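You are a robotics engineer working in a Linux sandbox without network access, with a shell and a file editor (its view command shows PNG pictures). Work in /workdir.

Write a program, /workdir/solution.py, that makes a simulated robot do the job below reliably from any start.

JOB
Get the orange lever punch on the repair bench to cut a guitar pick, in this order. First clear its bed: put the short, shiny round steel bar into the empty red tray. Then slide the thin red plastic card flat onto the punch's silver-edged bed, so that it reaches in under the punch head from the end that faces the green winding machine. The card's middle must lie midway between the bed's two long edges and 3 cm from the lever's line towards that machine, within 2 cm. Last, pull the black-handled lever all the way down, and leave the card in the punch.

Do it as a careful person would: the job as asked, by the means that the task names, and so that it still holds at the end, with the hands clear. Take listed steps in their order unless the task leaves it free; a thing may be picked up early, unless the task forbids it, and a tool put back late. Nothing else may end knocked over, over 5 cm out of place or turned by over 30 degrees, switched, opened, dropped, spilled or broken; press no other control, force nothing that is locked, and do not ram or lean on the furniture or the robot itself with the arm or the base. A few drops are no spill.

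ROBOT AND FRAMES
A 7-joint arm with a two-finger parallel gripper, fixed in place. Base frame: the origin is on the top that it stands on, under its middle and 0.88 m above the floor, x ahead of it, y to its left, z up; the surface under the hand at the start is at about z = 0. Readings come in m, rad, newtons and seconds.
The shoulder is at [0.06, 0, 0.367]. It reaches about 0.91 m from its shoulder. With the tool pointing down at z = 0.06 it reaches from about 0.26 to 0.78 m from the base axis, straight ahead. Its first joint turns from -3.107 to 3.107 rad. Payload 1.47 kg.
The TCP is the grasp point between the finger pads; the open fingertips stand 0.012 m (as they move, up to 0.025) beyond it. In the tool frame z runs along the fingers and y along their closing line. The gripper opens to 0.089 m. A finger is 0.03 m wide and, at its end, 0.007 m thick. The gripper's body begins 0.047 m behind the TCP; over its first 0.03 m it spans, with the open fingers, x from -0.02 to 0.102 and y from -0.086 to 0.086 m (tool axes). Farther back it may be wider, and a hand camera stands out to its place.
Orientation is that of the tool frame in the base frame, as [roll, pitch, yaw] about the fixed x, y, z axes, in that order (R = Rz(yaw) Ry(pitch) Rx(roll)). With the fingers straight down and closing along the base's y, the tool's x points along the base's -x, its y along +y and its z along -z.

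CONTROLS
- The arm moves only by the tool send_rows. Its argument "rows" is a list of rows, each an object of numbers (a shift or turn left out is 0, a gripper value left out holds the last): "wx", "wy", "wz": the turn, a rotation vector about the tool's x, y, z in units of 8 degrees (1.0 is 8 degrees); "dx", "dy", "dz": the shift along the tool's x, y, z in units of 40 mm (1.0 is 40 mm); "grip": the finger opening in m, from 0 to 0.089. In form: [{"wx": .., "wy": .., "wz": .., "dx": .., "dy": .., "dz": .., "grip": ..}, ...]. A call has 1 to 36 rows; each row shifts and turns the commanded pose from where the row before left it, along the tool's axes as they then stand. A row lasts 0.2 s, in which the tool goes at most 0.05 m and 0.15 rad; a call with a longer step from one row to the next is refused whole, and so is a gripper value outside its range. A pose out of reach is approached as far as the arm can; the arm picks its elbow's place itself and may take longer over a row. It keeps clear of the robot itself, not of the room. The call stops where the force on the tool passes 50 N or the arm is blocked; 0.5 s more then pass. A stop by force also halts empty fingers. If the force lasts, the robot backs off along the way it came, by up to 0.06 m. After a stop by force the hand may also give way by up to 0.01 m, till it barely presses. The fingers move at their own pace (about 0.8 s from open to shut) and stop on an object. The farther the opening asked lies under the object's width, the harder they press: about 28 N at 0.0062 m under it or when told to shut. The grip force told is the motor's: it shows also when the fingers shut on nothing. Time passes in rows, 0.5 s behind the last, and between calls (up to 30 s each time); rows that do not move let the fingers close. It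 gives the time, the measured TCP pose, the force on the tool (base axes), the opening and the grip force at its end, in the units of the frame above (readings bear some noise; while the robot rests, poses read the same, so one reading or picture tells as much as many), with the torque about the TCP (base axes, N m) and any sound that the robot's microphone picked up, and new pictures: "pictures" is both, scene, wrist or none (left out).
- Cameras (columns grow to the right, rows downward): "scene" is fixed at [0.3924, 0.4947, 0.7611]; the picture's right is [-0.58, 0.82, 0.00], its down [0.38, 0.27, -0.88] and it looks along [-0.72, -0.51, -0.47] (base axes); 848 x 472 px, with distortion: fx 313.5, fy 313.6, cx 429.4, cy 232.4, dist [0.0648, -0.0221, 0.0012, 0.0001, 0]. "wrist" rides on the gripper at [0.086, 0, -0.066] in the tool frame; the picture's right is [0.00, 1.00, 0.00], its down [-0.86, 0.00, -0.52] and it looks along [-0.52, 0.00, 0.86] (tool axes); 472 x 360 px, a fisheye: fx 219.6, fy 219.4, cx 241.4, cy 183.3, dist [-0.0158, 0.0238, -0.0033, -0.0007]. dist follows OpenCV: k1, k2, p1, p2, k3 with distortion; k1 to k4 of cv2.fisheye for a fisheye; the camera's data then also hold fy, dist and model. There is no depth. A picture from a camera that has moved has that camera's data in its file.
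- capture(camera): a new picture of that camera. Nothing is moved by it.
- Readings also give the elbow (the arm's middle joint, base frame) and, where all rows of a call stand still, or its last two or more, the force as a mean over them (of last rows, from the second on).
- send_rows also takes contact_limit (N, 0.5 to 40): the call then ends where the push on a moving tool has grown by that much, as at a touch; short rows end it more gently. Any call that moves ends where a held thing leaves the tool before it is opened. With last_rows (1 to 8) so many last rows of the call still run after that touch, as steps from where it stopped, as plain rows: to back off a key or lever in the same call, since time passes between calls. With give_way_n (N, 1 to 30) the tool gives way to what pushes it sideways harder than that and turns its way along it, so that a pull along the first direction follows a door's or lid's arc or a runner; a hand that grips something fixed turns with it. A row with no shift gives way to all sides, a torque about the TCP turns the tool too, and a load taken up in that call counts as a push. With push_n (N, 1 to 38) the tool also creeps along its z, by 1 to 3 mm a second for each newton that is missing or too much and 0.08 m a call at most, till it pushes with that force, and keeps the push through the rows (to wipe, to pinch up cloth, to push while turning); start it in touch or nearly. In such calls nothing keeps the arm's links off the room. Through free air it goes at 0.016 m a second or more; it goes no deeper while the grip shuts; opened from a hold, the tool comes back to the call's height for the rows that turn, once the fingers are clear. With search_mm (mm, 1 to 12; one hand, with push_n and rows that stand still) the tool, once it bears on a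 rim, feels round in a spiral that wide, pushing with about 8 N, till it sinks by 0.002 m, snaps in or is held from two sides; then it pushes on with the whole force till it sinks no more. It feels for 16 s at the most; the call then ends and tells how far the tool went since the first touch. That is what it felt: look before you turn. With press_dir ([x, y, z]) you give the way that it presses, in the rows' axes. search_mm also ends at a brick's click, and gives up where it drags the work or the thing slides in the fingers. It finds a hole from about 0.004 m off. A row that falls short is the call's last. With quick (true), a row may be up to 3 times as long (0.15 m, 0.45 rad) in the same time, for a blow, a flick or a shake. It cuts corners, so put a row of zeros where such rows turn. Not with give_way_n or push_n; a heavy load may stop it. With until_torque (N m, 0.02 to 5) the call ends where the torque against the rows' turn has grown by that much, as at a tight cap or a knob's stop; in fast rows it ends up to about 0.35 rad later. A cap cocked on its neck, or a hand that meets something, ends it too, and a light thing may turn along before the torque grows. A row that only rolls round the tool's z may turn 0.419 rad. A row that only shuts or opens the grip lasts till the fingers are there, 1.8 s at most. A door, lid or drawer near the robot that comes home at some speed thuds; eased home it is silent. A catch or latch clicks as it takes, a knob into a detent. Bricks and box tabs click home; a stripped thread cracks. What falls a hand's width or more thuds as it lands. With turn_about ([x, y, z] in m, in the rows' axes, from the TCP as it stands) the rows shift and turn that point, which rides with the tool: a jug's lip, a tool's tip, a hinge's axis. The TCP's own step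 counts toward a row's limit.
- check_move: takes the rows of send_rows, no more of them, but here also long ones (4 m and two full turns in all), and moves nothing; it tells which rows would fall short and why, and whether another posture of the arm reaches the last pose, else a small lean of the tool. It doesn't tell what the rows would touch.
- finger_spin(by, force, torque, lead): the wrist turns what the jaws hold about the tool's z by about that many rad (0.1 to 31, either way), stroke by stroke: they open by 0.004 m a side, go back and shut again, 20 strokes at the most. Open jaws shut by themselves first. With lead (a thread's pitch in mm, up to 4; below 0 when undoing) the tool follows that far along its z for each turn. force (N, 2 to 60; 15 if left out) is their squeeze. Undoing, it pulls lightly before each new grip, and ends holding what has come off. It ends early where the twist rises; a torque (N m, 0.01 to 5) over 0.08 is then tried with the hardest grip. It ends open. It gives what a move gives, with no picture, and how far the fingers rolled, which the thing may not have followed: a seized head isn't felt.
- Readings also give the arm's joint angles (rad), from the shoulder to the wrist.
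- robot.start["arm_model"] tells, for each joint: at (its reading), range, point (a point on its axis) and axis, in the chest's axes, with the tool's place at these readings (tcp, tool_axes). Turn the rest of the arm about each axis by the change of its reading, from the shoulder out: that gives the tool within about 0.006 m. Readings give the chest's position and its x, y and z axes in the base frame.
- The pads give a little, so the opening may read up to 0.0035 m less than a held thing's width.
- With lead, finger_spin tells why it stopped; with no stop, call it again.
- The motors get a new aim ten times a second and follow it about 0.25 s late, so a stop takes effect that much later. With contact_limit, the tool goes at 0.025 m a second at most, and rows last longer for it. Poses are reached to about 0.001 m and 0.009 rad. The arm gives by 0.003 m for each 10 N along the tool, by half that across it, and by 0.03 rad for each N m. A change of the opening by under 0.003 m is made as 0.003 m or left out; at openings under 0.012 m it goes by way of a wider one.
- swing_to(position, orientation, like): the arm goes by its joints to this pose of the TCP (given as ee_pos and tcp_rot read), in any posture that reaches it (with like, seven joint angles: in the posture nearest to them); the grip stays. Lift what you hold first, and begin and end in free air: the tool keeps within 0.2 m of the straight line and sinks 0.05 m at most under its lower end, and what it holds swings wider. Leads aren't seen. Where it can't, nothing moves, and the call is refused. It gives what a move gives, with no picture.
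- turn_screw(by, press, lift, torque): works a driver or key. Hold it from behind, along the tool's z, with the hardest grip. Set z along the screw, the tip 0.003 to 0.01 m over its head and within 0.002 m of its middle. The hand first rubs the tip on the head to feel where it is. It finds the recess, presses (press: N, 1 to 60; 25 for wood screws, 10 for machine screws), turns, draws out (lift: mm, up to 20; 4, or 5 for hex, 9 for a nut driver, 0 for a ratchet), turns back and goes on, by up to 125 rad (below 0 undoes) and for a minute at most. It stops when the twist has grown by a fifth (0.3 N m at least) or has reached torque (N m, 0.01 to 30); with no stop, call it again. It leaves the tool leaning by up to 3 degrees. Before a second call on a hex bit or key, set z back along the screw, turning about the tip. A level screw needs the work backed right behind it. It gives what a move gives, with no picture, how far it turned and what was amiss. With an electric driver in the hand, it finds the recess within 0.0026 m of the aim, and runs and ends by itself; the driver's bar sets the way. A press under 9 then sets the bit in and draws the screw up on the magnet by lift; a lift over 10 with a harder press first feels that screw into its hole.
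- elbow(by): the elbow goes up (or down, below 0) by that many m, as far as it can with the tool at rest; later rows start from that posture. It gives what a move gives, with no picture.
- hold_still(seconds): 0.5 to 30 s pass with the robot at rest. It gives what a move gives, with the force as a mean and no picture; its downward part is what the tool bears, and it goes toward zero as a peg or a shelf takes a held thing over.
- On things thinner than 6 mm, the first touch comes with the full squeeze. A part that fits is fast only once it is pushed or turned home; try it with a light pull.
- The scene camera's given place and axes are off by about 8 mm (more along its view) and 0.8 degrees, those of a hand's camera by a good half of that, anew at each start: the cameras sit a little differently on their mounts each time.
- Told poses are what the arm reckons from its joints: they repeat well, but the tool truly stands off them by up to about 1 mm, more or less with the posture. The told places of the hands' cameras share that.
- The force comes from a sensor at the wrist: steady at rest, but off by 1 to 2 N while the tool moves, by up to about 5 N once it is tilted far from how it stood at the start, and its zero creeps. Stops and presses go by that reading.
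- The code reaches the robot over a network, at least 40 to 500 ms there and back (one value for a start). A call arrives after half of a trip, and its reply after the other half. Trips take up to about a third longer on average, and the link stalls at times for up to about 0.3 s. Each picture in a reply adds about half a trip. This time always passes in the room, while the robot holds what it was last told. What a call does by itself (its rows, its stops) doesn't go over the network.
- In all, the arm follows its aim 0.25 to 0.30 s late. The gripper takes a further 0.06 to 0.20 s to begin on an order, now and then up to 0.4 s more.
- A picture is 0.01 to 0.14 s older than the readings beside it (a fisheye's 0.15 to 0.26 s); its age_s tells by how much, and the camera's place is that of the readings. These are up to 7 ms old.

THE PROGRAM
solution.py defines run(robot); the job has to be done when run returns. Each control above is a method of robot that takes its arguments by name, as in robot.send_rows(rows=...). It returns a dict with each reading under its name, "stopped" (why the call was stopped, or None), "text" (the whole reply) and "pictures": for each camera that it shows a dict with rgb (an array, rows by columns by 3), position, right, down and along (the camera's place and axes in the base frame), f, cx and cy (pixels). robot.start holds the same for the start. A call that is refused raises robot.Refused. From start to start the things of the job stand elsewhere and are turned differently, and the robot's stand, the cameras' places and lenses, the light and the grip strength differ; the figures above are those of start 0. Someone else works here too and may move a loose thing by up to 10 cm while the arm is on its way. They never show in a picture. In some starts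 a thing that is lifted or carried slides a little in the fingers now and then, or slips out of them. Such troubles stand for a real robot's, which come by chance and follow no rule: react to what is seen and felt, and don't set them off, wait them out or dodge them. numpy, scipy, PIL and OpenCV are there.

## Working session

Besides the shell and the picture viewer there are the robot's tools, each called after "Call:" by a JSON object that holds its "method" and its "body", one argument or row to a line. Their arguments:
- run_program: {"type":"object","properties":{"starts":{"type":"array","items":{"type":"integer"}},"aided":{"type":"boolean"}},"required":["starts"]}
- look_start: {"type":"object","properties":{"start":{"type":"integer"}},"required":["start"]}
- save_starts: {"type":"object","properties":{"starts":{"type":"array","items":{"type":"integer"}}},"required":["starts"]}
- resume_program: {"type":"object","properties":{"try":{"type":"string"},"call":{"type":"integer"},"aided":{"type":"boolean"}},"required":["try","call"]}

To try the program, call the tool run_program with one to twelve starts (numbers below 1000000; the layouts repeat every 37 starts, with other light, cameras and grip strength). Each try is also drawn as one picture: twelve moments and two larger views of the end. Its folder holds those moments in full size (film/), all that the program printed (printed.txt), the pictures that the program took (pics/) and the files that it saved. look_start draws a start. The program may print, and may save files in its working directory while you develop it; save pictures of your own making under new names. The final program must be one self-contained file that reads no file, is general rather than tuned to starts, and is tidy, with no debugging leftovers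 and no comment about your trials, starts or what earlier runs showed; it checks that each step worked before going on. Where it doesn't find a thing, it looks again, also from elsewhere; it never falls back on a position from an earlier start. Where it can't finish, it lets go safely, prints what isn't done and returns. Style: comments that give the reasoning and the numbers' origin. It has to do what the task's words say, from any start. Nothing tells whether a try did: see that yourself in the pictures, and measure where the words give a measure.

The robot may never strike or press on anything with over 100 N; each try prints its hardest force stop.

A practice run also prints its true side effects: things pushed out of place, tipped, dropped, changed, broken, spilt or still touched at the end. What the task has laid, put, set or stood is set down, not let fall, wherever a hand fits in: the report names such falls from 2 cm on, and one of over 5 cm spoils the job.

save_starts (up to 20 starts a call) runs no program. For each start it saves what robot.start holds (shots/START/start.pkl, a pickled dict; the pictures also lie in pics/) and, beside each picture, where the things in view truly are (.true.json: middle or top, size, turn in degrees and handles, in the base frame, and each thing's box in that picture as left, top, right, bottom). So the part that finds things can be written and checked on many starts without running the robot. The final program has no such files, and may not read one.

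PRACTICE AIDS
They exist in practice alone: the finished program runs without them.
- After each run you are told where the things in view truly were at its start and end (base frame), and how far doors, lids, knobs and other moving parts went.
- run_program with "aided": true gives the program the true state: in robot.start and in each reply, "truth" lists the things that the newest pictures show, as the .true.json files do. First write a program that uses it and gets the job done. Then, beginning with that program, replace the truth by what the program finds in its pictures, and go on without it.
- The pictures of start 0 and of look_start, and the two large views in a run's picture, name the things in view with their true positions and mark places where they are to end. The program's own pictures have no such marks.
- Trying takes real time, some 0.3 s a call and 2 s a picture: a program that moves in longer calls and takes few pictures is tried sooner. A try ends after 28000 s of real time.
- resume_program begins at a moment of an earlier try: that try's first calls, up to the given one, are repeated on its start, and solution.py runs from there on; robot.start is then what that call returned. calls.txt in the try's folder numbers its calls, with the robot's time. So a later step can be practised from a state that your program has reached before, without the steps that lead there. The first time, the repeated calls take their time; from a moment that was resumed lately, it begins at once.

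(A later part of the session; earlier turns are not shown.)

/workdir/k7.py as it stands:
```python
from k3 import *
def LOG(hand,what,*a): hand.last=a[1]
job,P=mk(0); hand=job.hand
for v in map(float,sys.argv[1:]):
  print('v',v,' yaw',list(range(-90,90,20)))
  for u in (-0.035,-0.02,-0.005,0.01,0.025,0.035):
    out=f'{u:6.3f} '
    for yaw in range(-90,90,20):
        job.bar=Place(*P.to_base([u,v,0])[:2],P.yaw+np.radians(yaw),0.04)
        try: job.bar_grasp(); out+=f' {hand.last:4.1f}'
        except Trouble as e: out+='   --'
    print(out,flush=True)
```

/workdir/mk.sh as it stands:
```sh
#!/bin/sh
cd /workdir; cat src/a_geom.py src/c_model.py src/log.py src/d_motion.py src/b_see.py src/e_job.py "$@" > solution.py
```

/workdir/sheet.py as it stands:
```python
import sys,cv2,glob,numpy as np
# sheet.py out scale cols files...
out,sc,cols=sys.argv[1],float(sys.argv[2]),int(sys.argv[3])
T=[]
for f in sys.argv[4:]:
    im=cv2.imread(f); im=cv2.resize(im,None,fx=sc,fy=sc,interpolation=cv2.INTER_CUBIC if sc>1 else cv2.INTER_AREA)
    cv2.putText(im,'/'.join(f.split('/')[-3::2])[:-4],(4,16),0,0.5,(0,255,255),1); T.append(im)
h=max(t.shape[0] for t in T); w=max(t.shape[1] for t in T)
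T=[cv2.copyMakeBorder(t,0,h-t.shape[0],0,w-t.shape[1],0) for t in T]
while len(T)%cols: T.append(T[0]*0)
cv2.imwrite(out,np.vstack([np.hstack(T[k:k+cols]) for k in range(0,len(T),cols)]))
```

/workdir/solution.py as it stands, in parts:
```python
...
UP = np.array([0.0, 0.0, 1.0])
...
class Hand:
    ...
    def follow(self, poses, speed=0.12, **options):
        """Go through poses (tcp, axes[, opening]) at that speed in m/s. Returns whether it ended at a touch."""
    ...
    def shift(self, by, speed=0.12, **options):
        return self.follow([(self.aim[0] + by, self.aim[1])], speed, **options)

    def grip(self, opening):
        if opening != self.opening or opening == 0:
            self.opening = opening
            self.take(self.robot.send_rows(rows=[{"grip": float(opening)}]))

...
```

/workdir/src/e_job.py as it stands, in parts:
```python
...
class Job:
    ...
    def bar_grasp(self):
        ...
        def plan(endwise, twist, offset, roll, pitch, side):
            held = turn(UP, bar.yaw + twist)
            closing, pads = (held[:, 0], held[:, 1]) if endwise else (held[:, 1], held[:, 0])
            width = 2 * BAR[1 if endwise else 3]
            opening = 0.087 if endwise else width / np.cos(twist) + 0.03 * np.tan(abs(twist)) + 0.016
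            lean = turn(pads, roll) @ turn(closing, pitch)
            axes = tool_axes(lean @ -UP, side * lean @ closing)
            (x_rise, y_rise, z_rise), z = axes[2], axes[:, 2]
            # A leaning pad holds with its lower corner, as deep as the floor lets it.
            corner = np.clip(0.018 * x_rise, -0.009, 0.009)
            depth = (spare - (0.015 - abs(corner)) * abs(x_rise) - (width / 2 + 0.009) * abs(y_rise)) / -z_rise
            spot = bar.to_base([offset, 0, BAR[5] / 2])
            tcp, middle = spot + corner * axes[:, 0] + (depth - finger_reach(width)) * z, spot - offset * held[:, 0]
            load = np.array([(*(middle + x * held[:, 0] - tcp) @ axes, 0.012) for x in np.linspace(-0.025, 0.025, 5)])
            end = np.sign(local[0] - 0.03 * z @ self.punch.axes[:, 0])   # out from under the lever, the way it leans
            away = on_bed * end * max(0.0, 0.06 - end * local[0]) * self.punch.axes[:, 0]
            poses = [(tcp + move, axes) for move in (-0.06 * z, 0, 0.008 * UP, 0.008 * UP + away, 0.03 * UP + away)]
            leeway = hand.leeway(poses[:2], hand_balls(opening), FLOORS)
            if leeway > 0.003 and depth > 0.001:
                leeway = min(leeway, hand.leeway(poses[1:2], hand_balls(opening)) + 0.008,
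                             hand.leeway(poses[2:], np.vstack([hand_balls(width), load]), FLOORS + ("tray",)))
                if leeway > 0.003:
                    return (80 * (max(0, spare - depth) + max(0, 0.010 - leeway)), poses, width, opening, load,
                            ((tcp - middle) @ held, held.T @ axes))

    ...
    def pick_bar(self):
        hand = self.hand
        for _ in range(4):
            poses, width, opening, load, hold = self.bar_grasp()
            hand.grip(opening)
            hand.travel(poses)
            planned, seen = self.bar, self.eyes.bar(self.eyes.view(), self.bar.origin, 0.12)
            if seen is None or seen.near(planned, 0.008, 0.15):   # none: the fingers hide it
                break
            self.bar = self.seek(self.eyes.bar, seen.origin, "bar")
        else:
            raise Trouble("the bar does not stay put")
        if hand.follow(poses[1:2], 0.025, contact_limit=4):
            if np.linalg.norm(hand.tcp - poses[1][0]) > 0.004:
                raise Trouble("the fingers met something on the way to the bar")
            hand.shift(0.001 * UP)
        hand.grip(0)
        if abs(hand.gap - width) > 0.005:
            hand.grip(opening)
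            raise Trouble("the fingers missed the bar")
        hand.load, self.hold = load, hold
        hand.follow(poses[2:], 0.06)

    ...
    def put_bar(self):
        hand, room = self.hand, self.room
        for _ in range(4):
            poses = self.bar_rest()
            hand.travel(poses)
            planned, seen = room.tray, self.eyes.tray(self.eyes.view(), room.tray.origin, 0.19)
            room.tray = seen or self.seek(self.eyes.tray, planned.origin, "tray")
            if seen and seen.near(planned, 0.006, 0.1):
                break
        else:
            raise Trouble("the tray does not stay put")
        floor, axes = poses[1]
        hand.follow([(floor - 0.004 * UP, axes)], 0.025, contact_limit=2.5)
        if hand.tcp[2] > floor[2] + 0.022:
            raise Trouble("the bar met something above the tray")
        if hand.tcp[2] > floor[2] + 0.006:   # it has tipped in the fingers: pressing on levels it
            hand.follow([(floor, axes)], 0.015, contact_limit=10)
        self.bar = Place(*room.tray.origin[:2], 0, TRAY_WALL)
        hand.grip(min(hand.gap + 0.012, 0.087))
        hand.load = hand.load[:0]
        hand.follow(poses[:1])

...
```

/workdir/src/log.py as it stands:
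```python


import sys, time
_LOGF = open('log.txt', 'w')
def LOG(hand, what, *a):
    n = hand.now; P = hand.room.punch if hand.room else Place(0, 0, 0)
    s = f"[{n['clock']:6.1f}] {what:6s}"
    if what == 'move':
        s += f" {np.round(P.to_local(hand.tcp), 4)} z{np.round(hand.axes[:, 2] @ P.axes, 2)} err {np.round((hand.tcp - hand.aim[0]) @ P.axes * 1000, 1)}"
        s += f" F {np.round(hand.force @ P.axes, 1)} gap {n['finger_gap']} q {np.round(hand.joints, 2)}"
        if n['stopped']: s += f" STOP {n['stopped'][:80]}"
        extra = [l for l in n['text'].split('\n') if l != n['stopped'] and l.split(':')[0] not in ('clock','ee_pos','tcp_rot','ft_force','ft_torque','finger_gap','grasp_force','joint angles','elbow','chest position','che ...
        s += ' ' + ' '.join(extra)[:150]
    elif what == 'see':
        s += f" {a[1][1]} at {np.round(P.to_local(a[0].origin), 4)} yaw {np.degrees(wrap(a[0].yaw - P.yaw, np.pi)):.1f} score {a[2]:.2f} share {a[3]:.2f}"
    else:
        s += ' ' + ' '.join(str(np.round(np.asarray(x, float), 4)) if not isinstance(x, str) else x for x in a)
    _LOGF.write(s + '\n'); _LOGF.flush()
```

```bash
cd /workdir && sed -i 's/if leeway > 0.003 and depth > 0.001:/if leeway > 0.003:/' src/e_job.py && ./mk.sh; sed -i 's/^def LOG(hand,what,\*a): hand.last=a\[1\]/import k3\ndef LOG(hand,what,*a): hand.last=a[1]\nk3.LOG=LOG/' k7.py
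export OMP_NUM_THREADS=1; (python k3.py 3 6 19 21 > v/o1.txt; python k7.py -0.018 >> v/o1.txt) & python k7.py 0.01 > v/o2.txt; wait; cat v/o1.txt v/o2.txt
```

```text
 3 bar  -50 1.42 0 0.79 0.020 0 0.21 -1.00 lee=0.007 3s | 0.27 0 0 0 0 0 z=[-0.09  0.19 -0.98] lee=0.018 c=0.38 2s
 6 bar  -60 2.24 1.00 -0.21 0 0 0.56 1.00 lee=0.003 3s | 1.23 0 -0.20 0 0 0 z=[-0.35  0.04 -0.94] lee=0.010 c=0.79 1s
19 bar  -57 1.91 0 0.79 -0.020 0.12 -0.21 1.00 lee=0.006 3s | 0.46 3.14 -0.20 0 0 0 z=[-0.19 -0.11 -0.98] lee=0.016 c=0.34 4s
21 bar  -54 2.32 0 0.79 -0.020 0.12 -0.38 1.00 lee=0.003 3s | 1.13 4.71 -0.20 0 0 0 z=[-0.37  0.09 -0.92] lee=0.007 c=0.47 1s
v -0.018  yaw [-90, -70, -50, -30, -10, 10, 30, 50, 70]
-0.035   1.9  1.6  1.1  0.9  0.7  0.8  1.1  1.5  1.6
-0.020    --  2.2  1.8  1.2  0.9  1.4  1.9  5.5   --
-0.005    --   --  4.1  2.4  1.6  5.4   --   --   --
 0.010    --   --   --  5.0  3.8  1.7   --   --   --
 0.025    --   --   --  1.8  1.0  1.3  1.4  1.7  2.1
 0.035   2.2   --  1.5  0.7  0.7  0.7  0.7  0.8  1.6
v 0.01  yaw [-90, -70, -50, -30, -10, 10, 30, 50, 70]
-0.035   1.1  1.4  1.1  0.9  0.8  0.7  0.9  1.1  1.1
-0.020   1.6  2.1  1.6  1.2  0.9  0.9  1.3  2.6  1.5
-0.005   1.9  1.8  2.4  2.3  1.8  1.9  2.6  2.5  1.6
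 0.010   2.6  1.4   --  2.6  2.0  1.8  2.0  2.2  2.0
 0.025   1.5  1.3  2.1  1.2  0.8  0.9  0.9  1.1  1.6
 0.035   1.0  1.0  1.3  0.7  0.6  0.7  0.7  0.9  1.2
```

```bash
cd /workdir && python - <<'E'
s=open('src/e_job.py').read()
s=s.replace('''            hand.shift(0.001 * UP)
        hand.grip(0)
''','''            hand.shift(0.001 * UP)
        hand.follow([(*hand.aim, gap) for gap in np.arange(opening, width, -0.007)])   # slowly, for the bar to turn
        hand.grip(0)
''')
s=s.replace("hand.grip(min(hand.gap + 0.012, 0.087))","hand.grip(hand.gap + 0.010)")
open('src/e_job.py','w').write(s)
E
./mk.sh; python -c "import ast;ast.parse(open('solution.py').read())"; grep -n "0.010)" src/e_job.py
```

```text
184:        balls = np.vstack([hand_balls(hand.gap + 0.010), hand.load])
219:        hand.grip(hand.gap + 0.010)
```

Call:
{"method": "run_program", "body": {
  "starts": [3,8]
}}

```text
start 3: the program ran to its end; ended at 298 s after 174 calls; force stops 0; side effects: none; picture: runs/011_start3/film.png
truly, at the start (base frame, m): steel tone bar middle [0.513, -0.125, 0.052], turned -5.0 degrees; reject tray middle [0.339, 0.11, 0.015], turned -19.0 degrees; celluloid blank middle [0.212, -0.071, 0.022], turned -45.0 degrees; pick punch bed top [0.499, -0.123, 0.04], turned -135.0 degrees; pick punch lever middle [0.442, -0.103, 0.155], turned to -0.0 degrees (shut 0.0, open 27.0)
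truly, at the end (base frame, m): steel tone bar middle [0.369, 0.095, 0.014], turned 49.0 degrees; reject tray middle [0.34, 0.113, 0.015], turned -18.0 degrees; celluloid blank middle [0.497, -0.122, 0.041], turned 45.0 degrees; pick punch bed top [0.499, -0.123, 0.04], turned -135.0 degrees; pick punch lever middle [0.442, -0.103, 0.155], turned to -0.0 degrees (shut 0.0, open 27.0); sponge middle [0.467, 0.156, 0.016]; pickup winder crank middle [0.642, 0.034, 0.122], turned to 0.0 degrees (shut 0.0, open 360.0); guitar polish tin middle [0.213, -0.072, 0.011], turned -45.0 degrees; pickup winder zero button middle [0.662, 0.116, 0.058], slid to -0.0 (shut 0.0, open 0.003); felt dauber middle [0.244, 0.308, 0.029], turned -45.0 degrees; pickup bobbin middle [0.734, 0.14, 0.1], turned to -0.0 degrees (shut 0.0, open 360.0); oil dish middle [0.322, 0.386, 0.013], turned -45.0 degrees
truly, parts that move: pick punch lever turns from 0 (shut) to 27 (open) degrees: -0 at the start, -0 to 25.6 on the way, -0 at the end; pickup winder crank turns from 0 (shut) to 360 (open) degrees: 0 at the start, 0 to 0 on the way, 0 at the end; pickup bobbin turns from 0 (shut) to 360 (open) degrees: -0 at the start, -0 to -0 on the way, -0 at the end; pickup winder zero button slides from 0 (shut) to 3 (open) mm: -0 at the start, -0 to -0 on the way, -0 at the end; guitar tuner power switch turns from 0 (shut) to 24 (open) degrees: -0 at the start, -0 to -0 on the way, -0 at the end; turntable start button slides from 0 (shut) to 3 (open) mm: -0 at the start, -0 to -0 on the way, -0 at the end
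putting the bar into the tray: the tray is nowhere to be seen
sliding the card into the punch: a pose is out of reach
sliding the card into the punch: a pose is out of reach
sliding the card into the punch: no clear way for the arm
sliding the card into the punch: no clear way for the arm
pulling the lever: stopped in row 16: the held thing left the tool; the commanded pose is now the measured one
pulling the lever: stopped in row 16: the held thing left the tool; the commanded pose is now the measured one
pulling the lever: stopped in row 16: the held thing left the tool; the commanded pose is now the measured one
Done.

start 8: the program ran to its end; ended at 331 s after 156 calls; force stops 0; side effects: none; picture: runs/011_start8/film.png
truly, at the start (base frame, m): steel tone bar middle [0.285, -0.44, 0.053], turned -90.0 degrees; reject tray middle [0.252, -0.258, 0.015], turned 87.0 degrees; celluloid blank middle [0.1, -0.2, 0.022], turned -90.0 degrees; pick punch bed top [0.266, -0.44, 0.04], turned -180.0 degrees; pick punch lever middle [0.24, -0.385, 0.155], turned to -0.0 degrees (shut 0.0, open 27.0)
truly, at the end (base frame, m): steel tone bar middle [0.343, -0.305, 0.01], turned -51.0 degrees; reject tray middle [0.251, -0.258, 0.015], turned 87.0 degrees; celluloid blank middle [0.1, -0.2, 0.022], turned -90.0 degrees; pick punch bed top [0.266, -0.44, 0.04], turned -180.0 degrees; pick punch lever middle [0.24, -0.385, 0.155], turned to -0.0 degrees (shut 0.0, open 27.0); guitar polish tin middle [0.1, -0.2, 0.011], turned -90.0 degrees; pickup winder crank middle [0.478, -0.43, 0.122], turned to 0.0 degrees (shut 0.0, open 360.0); empty record sleeve middle [-0.24, -0.44, 0.392], turned -90.0 degrees; vinyl record middle [-0.24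, -0.44, 0.394], turned -90.0 degrees; sponge middle [0.44, -0.22, 0.016]
truly, parts that move: pick punch lever turns from 0 (shut) to 27 (open) degrees: -0 at the start, -0 to -0 on the way, -0 at the end; pickup winder crank turns from 0 (shut) to 360 (open) degrees: 0 at the start, 0 to 0 on the way, 0 at the end; pickup bobbin turns from 0 (shut) to 360 (open) degrees: -0 at the start, -0 to -0 on the way, -0 at the end; pickup winder zero button slides from 0 (shut) to 3 (open) mm: -0 at the start, -0 to -0 on the way, -0 at the end; guitar tuner power switch turns from 0 (shut) to 24 (open) degrees: -0 at the start, -0 to -0 on the way, -0 at the end; turntable start button slides from 0 (shut) to 3 (open) mm: -0 at the start, -0 to -0 on the way, -0 at the end; ultrasonic bath stop button slides from 0 (shut) to 3 (open) mm: -0 at the start, -0 to -0 on the way, -0 at the end; ultrasonic bath start button slides from 0 (shut) to 3 (open) mm: -0 at the start, -0 to -0 on the way, -0 at the end
putting the bar into the tray: no room to set the bar into the tray
putting the bar into the tray: the bar is nowhere to be seen
putting the bar into the tray: the bar is nowhere to be seen
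putting the bar into the tray: the bar is nowhere to be seen
putting the bar into the tray: the bar is nowhere to be seen
Not done: putting the bar into the tray; sliding the card into the punch; pulling the lever
```

```bash
cd /workdir && ls runs/011_start3; cat > lg.sh <<'E'
#!/bin/sh
# lg.sh run [from to] : compact log; free swings left out
awk -v a=${2:-0} -v b=${3:-9999} '{t=substr($0,2,6)+0} t>=a && t<=b' runs/$1/log.txt | sed -E 's/ q \[[^]]*\]//; s/ +/ /g; s/\[ /[/g; s/ \]/]/g' | cut -c1-${W:-170}
E
chmod +x lg.sh; ./lg.sh 011_start3 | grep -v ' move ' | head -90
```

```text
calls.txt
film
film.png
log.txt
pics
printed.txt
solution.py
[21.4] punch [0.4802 -0.1425 0.] 44.7622 0.7365 0.52 [0.0013 0.0047 -0.0082 -0.0014 0.0024 -0.0041]
[21.4] see 0.065 at [0.078 0.2796 0.] yaw -63.7 score 0.95 share 1.00
[21.4] see 0.043 at [-0.1543 0.2371 0.] yaw 89.6 score 0.90 share 0.52
[21.4] see 0.043 at [-0.1404 0.2418 0.021] yaw 89.8 score 0.93 share 0.93
[21.4] see 0.043 at [-0.1282 0.2452 0.04] yaw 90.0 score 0.90 share 0.53
[21.4] choose look 0.5388 0.0 0.0 0.16
[23.8] see 0.034 at [0.0259 -0.0169 0.004] yaw -50.4 score 0.75 share 0.71
[23.8] see 0.034 at [0.0341 -0.0119 0.04] yaw -50.3 score 0.75 share 0.73
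[23.8] choose grip the bar 1.4515 0.0 0.7854 -0.02 0.0 -0.2094 1.0
[31.6] see 0.034 at [0.0068 -0.0084 0.004] yaw -51.6 score 0.59 share 0.50
[31.6] see 0.034 at [0.0329 -0.0098 0.04] yaw -51.4 score 0.76 share 0.92
[42.5] choose set the bar into the tray 0.2599 0.0 0.0 0.0 0.0 0.0
[52.2] see 0.065 at [0.0967 0.2741 0.] yaw 26.6 score 0.70 share 0.44
[52.2] choose set the bar into the tray 0.1726 3.1416 0.0 0.0 0.0 0.0
[57.8] see 0.065 at [0.0755 0.2776 0.] yaw -64.0 score 0.63 share 0.67
[57.8] choose look 0.6951 0.0 0.05 0.16
[61.6] see 0.065 at [0.077 0.2791 0.] yaw -62.2 score 0.61 share 0.69
[61.6] choose look 0.7986 0.0 0.05 0.16
[63.2] see 0.065 at [0.077 0.2791 0.] yaw -62.3 score 0.61 share 0.68
[63.2] choose look 0.5416 0.0 0.0 0.16
[65.3] see 0.065 at [0.0795 0.2813 0.] yaw -62.5 score 0.76 share 0.78
[65.3] choose look 0.6807 0.0 0.05 0.16
[67.7] see 0.065 at [0.0772 0.2786 0.] yaw -62.5 score 0.43 share 0.72
[67.7] choose look 0.5362 0.0 0.0 0.16
[70.5] see 0.065 at [0.0761 0.2784 0.] yaw -62.7 score 0.56 share 0.65
[70.5] choose look 0.6288 0.0 0.0 0.16
[74.7] see 0.065 at [0.1404 0.175 0.] yaw -86.2 score 0.18 share 0.10
[74.7] choose look 3.1222 4.7124 0.05 0.16
[81.9] see 0.065 at [-0.1178 0.2739 0.] yaw 89.7 score 0.35 share 0.22
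[81.9] choose look 0.6541 4.7124 0.0 0.16
[93.0] see 0.065 at [0.0752 -0.2178 0.] yaw 87.2 score 0.15 share 0.00
[93.0] choose look 0.5629 4.7124 0.0 0.16
[101.5] see 0.065 at [-0.0819 -0.2178 0.] yaw 87.2 score 0.15 share 0.00
[101.5] choose look 1.003 0.0 0.09 0.16
[106.0] see 0.065 at [-0.2653 0.0026 0.] yaw -20.8 score 0.28 share 0.00
[106.0] TROUBLE the tray is nowhere to be seen
[108.2] choose look 0.5061 0.0 0.0 0.16
[109.4] see 0.034 at [-0.0794 -0.1485 0.004] yaw 0.7 score 0.34 share 0.40
[109.4] see 0.034 at [-0.3241 -0.0132 0.04] yaw -89.8 score 0.37 share 0.40
[109.4] choose look 0.6991 5.4978 0.0 0.16
[111.9] see 0.034 at [-0.1379 -0.1777 0.004] yaw -89.1 score 0.32 share 0.10
[111.9] see 0.034 at [-0.0896 -0.1639 0.04] yaw -88.3 score 0.33 share 0.10
[111.9] choose look 0.5056 5.4978 0.0 0.16
[113.8] see 0.034 at [-0.029 -0.1773 0.004] yaw -89.7 score 0.38 share 0.19
[113.8] see 0.034 at [-0.0298 -0.1637 0.04] yaw 89.5 score 0.39 share 0.17
[113.8] choose look 0.8869 0.0 0.09 0.16
[116.6] see 0.034 at [-0.3978 0.0077 0.004] yaw 0.9 score 0.35 share 0.10
[116.6] see 0.034 at [-0.346 -0.0571 0.04] yaw -0.4 score 0.39 share 0.50
[116.6] choose look 3.0942 5.4978 0.05 0.16
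[120.7] see 0.034 at [-0.1614 0.3729 0.004] yaw -77.7 score 0.36 share 0.12
[120.7] see 0.034 at [-0.1523 0.3014 0.04] yaw 29.8 score 0.36 share 0.31
[120.7] choose look 0.6594 5.4978 0.0 0.16
[127.2] see 0.034 at [0.051 -0.1761 0.004] yaw -89.4 score 0.38 share 0.10
[127.2] see 0.034 at [0.0496 -0.1623 0.04] yaw -89.5 score 0.40 share 0.10
[127.2] choose look 0.6165 0.0 0.0 0.16
[130.1] see 0.034 at [0.0865 0.2475 0.004] yaw 3.6 score 0.81 share 0.75
[130.1] see 0.034 at [0.1074 0.2416 0.04] yaw 3.2 score 0.52 share 0.42
[130.1] choose look 3.2643 1.5708 0.05 0.16
[130.1] TROUBLE a pose is out of reach
[133.3] choose look 2.4466 0.7854 0.0 0.16
[133.3] TROUBLE a pose is out of reach
[135.3] choose look 3.6871 1.5708 0.0 0.22
[139.3] see 0.043 at [-0.1418 0.2371 0.] yaw -89.8 score 0.81 share 0.45
[139.3] see 0.043 at [-0.1404 0.2404 0.021] yaw 89.8 score 0.84 share 0.91
[139.3] see 0.043 at [-0.141 0.2439 0.04] yaw 86.9 score 0.78 share 0.44
[148.9] see 0.043 at [-0.1323 0.2483 0.] yaw 89.9 score 0.77 share 0.47
[148.9] see 0.043 at [-0.1415 0.2403 0.021] yaw 89.9 score 0.93 share 0.99
[148.9] see 0.043 at [-0.1577 0.2331 0.04] yaw -89.6 score 0.74 share 0.45
[158.3] see 0.043 at [-0.1313 0.2297 0.] yaw 88.9 score 0.77 share 0.44
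[158.3] see 0.043 at [-0.1408 0.2212 0.021] yaw 89.9 score 0.94 share 0.94
[158.3] see 0.043 at [-0.1572 0.2136 0.04] yaw -89.9 score 0.73 share 0.47
[167.9] TROUBLE no clear way for the arm
[170.9] TROUBLE no clear way for the arm
[188.0] depth 0.0211
[200.3] see 0.043 at [0.0079 -0.0056 0.] yaw -0.2 score 0.72 share 0.50
[200.3] see 0.043 at [0.0176 0.0043 0.021] yaw -1.3 score 0.84 share 0.50
[200.3] see 0.043 at [0.0256 0.0026 0.04] yaw -0.8 score 0.92 share 0.99
[200.3] miss [-0.0004 0.0026 0.] -0.0137
[200.3] choose work the lever 1.2681 -1.0
[212.9] lever 25.7395 23.6917 23.816
[213.8] lever 26.1979 24.1387 23.6869
[214.8] lever 26.6562 24.469 24.2052
[215.8] lever 27.1146 25.1527 25.4444
[216.9] lever 27.573 25.5281 25.2794
[217.8] lever 28.0313 25.9066 25.3846
[218.9] lever 28.4897 26.471 25.4089
[219.9] lever 28.9481 26.9185 26.7453
[220.9] lever 29.4064 26.9185 34.9666
[224.6] TROUBLE stopped in row 16: the held thing left the tool; the commanded pose is now the measured one
[226.2] choose work the lever 1.063 -1.0
```

View /workdir/runs/011_start3/film.png

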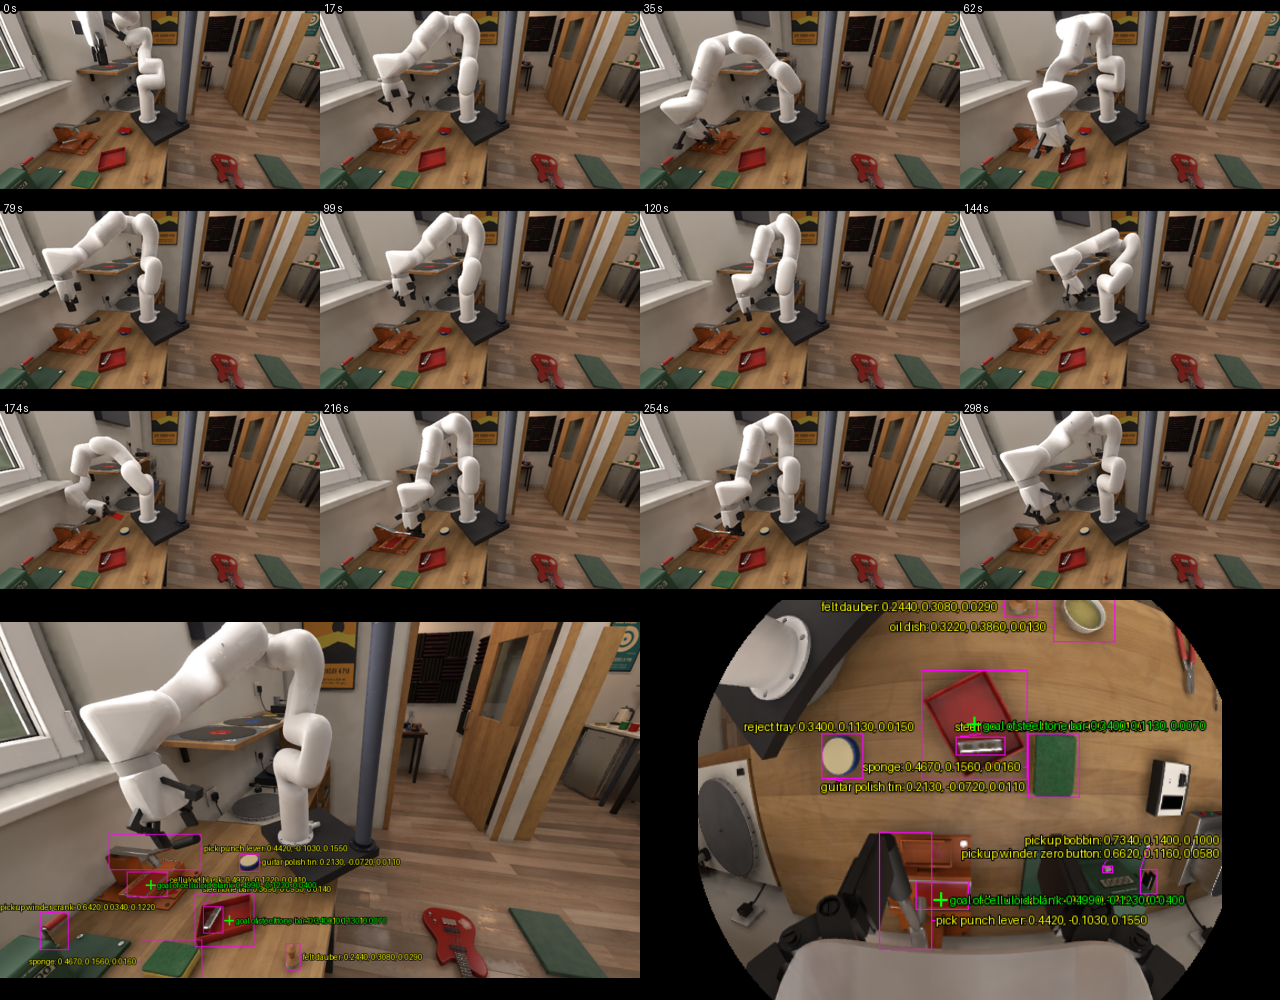

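```bash
cd /workdir && ./lg.sh 011_start3 31 76 | grep move | W=200 cut -c1-200; echo; ./lg.sh 011_start3 205 300 | cut -c1-150 | head -60
```

```text
[31.6] move [0.0606 -0.0289 0.1314] z[-0.2 0.02 -0.98] err [0.5 -0.4 0.7] F [-0.3 -0. 0.] gap 0.0767 
[35.4] move [0.0472 -0.0274 0.0719] z[-0.2 0.02 -0.98] err [-0.5 -0. -0.1] F [-0.2 0.2 -0.3] gap 0.0767 
[39.2] move [0.0473 -0.0272 0.0718] z[-0.2 0.02 -0.98] err [-0.4 0.2 -0.2] F [-0.1 -0. -0.2] gap 0.0281 
[40.5] move [0.0472 -0.0272 0.0719] z[-0.2 0.02 -0.98] err [-0.5 0.1 -0.1] F [-0.1 -0.1 0.2] gap 0.0219 
[42.5] move [0.0735 -0.0269 0.1017] z[-0.2 0.02 -0.98] err [-0.2 0.4 -0.3] F [-0.1 -0.1 -1.] gap 0.0219 
[48.9] move [0.1846 0.0282 0.2384] z[0.24 -0.11 -0.96] err [0.3 0.8 0.] F [0.1 0.1 -0.4] gap 0.0219 
[51.0] move [0.1248 0.1958 0.1795] z[-0.04 0.11 -0.99] err [-0.3 -1. 0.3] F [-0. 0.3 -0.6] gap 0.0219 
[52.2] move [0.0872 0.26 0.0815] z[-0.09 0.18 -0.98] err [-0.1 -0.8 0.5] F [-0.3 0.4 -0.7] gap 0.0219 
[56.3] move [0.1331 0.2744 0.1349] z[-0.17 0.08 -0.98] err [0.1 0.1 -0.1] F [-0.1 0.1 -0.8] gap 0.0219 
[57.8] move [0.1147 0.2836 0.0803] z[-0.19 -0.09 -0.98] err [-0.7 0.2 -0.7] F [-0.2 -0.4 -0.8] gap 0.0219 
[60.0] move [0.1464 0.2743 0.1598] z[0. 0. -1.] err [-0.3 0.2 -0.2] F [0.1 -0.3 -0.8] gap 0.0219 
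[61.6] move [0.1465 0.2741 0.1597] z[0. 0. -1.] err [-0.2 0.1 -0.3] F [-0.1 0.1 0.] gap 0.0799 
[63.2] move [0.1465 0.2741 0.1596] z[0. 0. -1.] err [-0.2 0.1 -0.4] F [0.1 0.1 0.1] gap 0.0799 
[65.3] move [0.0798 0.1997 0.1592] z[0.01 0. -1.] err [-0.2 -0.3 -0.8] F [-0.1 0.1 0.] gap 0.0799 
[67.7] move [0.1297 0.2816 0.1591] z[0. 0. -1.] err [0.2 0.3 -0.9] F [0. 0. 0.] gap 0.0799 
[70.5] move [0.1503 0.3789 0.1603] z[0.01 0. -1.] err [0.3 -1.1 0.3] F [0. -0.1 -0.2] gap 0.0799 
[73.3] move [0.2389 0.3055 0.1681] z[0.01 0.02 -1.] err [-0.5 1.2 -0.1] F [-0.2 0.1 0.1] gap 0.0799 
[74.7] move [0.2996 0.2008 0.1594] z[-0. 0. -1.] err [-0.4 0.8 -0.6] F [-0.2 0.2 0.] gap 0.0799 

[206.1] move [2.000e-04 1.227e-01 2.553e-01] z[0. 0.41 -0.91] err [0.2 -0.4 0.5] F [-0. 0.4 0.1] gap 0.0124 
[211.9] move [0.0008 0.1535 0.1304] z[0. -0.01 -1.] err [0.8 -2.1 8.5] F [-5.3 -0.2 22.9] gap 0.0205 
[212.9] move [0.001 0.1533 0.1287] z[0. -0.02 -1.] err [1. -2.2 8.8] F [-5.4 0.1 23.3] gap 0.0205 
[212.9] lever 25.7395 23.6917 23.816
[213.8] move [0.001 0.1535 0.1268] z[0. -0.03 -1.] err [1. -1.9 8.9] F [-5.2 0.1 23.2] gap 0.0205 
[213.8] lever 26.1979 24.1387 23.6869
[214.8] move [0.0009 0.1532 0.1254] z[0. -0.03 -1.] err [0.9 -2. 9.4] F [-5.8 0.3 23.6] gap 0.0205 
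[214.8] lever 26.6562 24.469 24.2052
[215.8] move [0.0009 0.1531 0.1225] z[0. -0.04 -1.] err [0.9 -2.1 8.5] F [-6.9 0. 24.6] gap 0.02 
[215.8] lever 27.1146 25.1527 25.4444
[216.9] move [0.0009 0.1532 0.1209] z[0. -0.05 -1.] err [0.9 -1.8 8.8] F [-6.2 0.1 24.6] gap 0.02 
[216.9] lever 27.573 25.5281 25.2794
[217.8] move [0.0011 0.153 0.1193] z[0. -0.06 -1.] err [1.1 -1.9 9.2] F [-6.2 -0.3 24.7] gap 0.02 
[217.8] lever 28.0313 25.9066 25.3846
[218.9] move [0.001 0.153 0.1169] z[-0. -0.07 -1.] err [1. -1.7 8.8] F [-6.3 -0.5 24.7] gap 0.02 
[218.9] lever 28.4897 26.471 25.4089
[219.9] move [0.001 0.153 0.115] z[0. -0.07 -1.] err [1. -1.6 8.8] F [-6.7 1. 26.] gap 0.02 
[219.9] lever 28.9481 26.9185 26.7453
[220.9] move [0.001 0.153 0.115] z[0. -0.08 -1.] err [1. -1.4 10.8] F [-9.5 2.4 33.7] gap 0.02 
[220.9] lever 29.4064 26.9185 34.9666
[224.6] move [-1.000e-04 1.328e-01 2.353e-01] z[-0. 0.41 -0.91] err [-0.1 13.8 -28.6] F [-0.1 0.8 -0.3] gap 0.0119 STOP stopped in row 16: the held th
[224.6] TROUBLE stopped in row 16: the held thing left the tool; the commanded pose is now the measured one
[226.2] move [-0.0003 0.1165 0.2717] z[0. 0.41 -0.91] err [-0.2 0.2 -0.1] F [0.1 0.6 -0.2] gap 0.0119 
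[226.2] choose work the lever 1.063 -1.0
[227.4] move [2.000e-04 1.228e-01 2.550e-01] z[0. 0.41 -0.91] err [0.2 -0.3 0.2] F [-0.2 0.4 -0.2] gap 0.0119 
[233.2] move [0.001 0.1532 0.1309] z[0. -0.01 -1.] err [1. -2.3 9.] F [-5.4 0.3 22.9] gap 0.0208 
[234.2] move [0.0012 0.1531 0.1283] z[0. -0.02 -1.] err [1.2 -2.4 8.4] F [-7.8 -1.3 22.8] gap 0.0208 
[234.2] lever 25.7395 23.7863 24.2671
[235.2] move [0.0009 0.153 0.1266] z[0. -0.03 -1.] err [0.9 -2.4 8.7] F [-8.2 -0.6 23.7] gap 0.0208 
[235.2] lever 26.1979 24.1874 25.2171
[236.1] move [0.0011 0.153 0.1249] z[0. -0.04 -1.] err [1.1 -2.3 8.9] F [-8.4 -0.5 23.5] gap 0.0208 
[236.1] lever 26.6562 24.5878 25.0936
[237.1] move [0.0008 0.1529 0.123] z[0. -0.04 -1.] err [0.8 -2.3 9.] F [-8.6 -0.9 24.1] gap 0.0208 
[237.1] lever 27.1146 25.0364 25.7437
[238.1] move [0.0009 0.153 0.1211] z[0. -0.05 -1.] err [0.9 -2.1 9.] F [-8.5 -0.9 24.5] gap 0.0208 
[238.1] lever 27.573 25.4835 26.0764
[239.1] move [0.0011 0.1526 0.119] z[0. -0.06 -1.] err [1.1 -2.3 8.9] F [-8.8 -1. 25.2] gap 0.0208 
[239.1] lever 28.0313 25.9817 26.836
[240.1] move [0.001 0.1528 0.117] z[0. -0.07 -1.] err [1. -1.9 8.9] F [-9. -1.5 25.4] gap 0.0208 
[240.1] lever 28.4897 26.4502 27.1223
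[241.1] move [0.0007 0.1527 0.115] z[0. -0.08 -1.] err [0.7 -1.9 8.8] F [-7.3 -0.5 25.5] gap 0.0208 
[241.1] lever 28.9481 26.9226 26.6685
[242.0] move [0.0007 0.1528 0.1146] z[0. -0.08 -1.] err [0.7 -1.5 10.4] F [-11.9 -0.7 33.] gap 0.0208 
[242.0] lever 29.4064 27.0146 35.2278
[245.7] move [-0.0005 0.1322 0.2355] z[0. 0.41 -0.91] err [-0.5 13.3 -28.4] F [-0.1 0.8 0.] gap 0.0108 STOP stopped in row 16: the held thing left the
[245.7] TROUBLE stopped in row 16: the held thing left the tool; the commanded pose is now the measured one
[247.2] move [-0.001 0.1163 0.272] z[0. 0.41 -0.91] err [-0.4 0.4 0.] F [-0.1 0.6 0.] gap 0.0124 
[247.2] choose work the lever 1.063 -1.0
[248.4] move [-1.000e-04 1.226e-01 2.553e-01] z[0. 0.41 -0.91] err [-0.1 -0.5 0.5] F [-0.1 0.8 0.] gap 0.0124 
[254.2] move [0.0009 0.1534 0.1306] z[0. -0.01 -1.] err [0.9 -2.2 8.7] F [-4.7 0.2 22.4] gap 0.0248 
[255.2] move [0.0007 0.1533 0.1285] z[0. -0.02 -1.] err [0.7 -2.2 8.6] F [-6.7 -0.7 22.5] gap 0.0248 
[255.2] lever 25.7395 23.7388 23.5038
[256.2] move [0.001 0.153 0.1262] z[0. -0.03 -1.] err [1. -2.4 8.3] F [-6.9 -0.7 23.1] gap 0.0248 
[256.2] lever 26.1979 24.2814 24.1183
[257.1] move [0.001 0.1531 0.1243] z[0. -0.03 -1.] err [1. -2.2 8.3] F [-7.4 -0.3 23.1] gap 0.0248 
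[257.1] lever 26.6562 24.7288 24.2442
[258.1] move [0.0009 0.153 0.1224] z[0. -0.04 -1.] err [0.9 -2.2 8.4] F [-7.7 -0.5 23.6] gap 0.0248 
[258.1] lever 27.1146 25.1773 24.8375
[259.1] move [0.001 0.153 0.1206] z[0. -0.05 -1.] err [1. -2. 8.5] F [-7.8 -0.7 24.1] gap 0.0248 
[259.1] lever 27.573 25.6006 25.346
```

```bash
cd /workdir && ls runs/011_start3/pics | grep png | tr '\n' ' '; python sheet.py v/a.png 1 3 $(ls runs/011_start3/pics/*wrist.png | sed -n 5,13p)
```

```text
000_scene.png 000_wrist.png 006_wrist.png 010_wrist.png 015_wrist.png 018_wrist.png 023_wrist.png 034_wrist.png 038_wrist.png 042_wrist.png 044_wrist.png 046_wrist.png 049_wrist.png 051_wrist.png 055_wrist.png 060_wrist.png 067_wrist.png 074_wrist.png 077_wrist.png 080_wrist.png 083_wrist.png 085_wrist.png 087_wrist.png 091_wrist.png 096_wrist.png 098_wrist.png 104_wrist.png 110_wrist.png 117_wrist.png 142_wrist.png 208_wrist.png 
```

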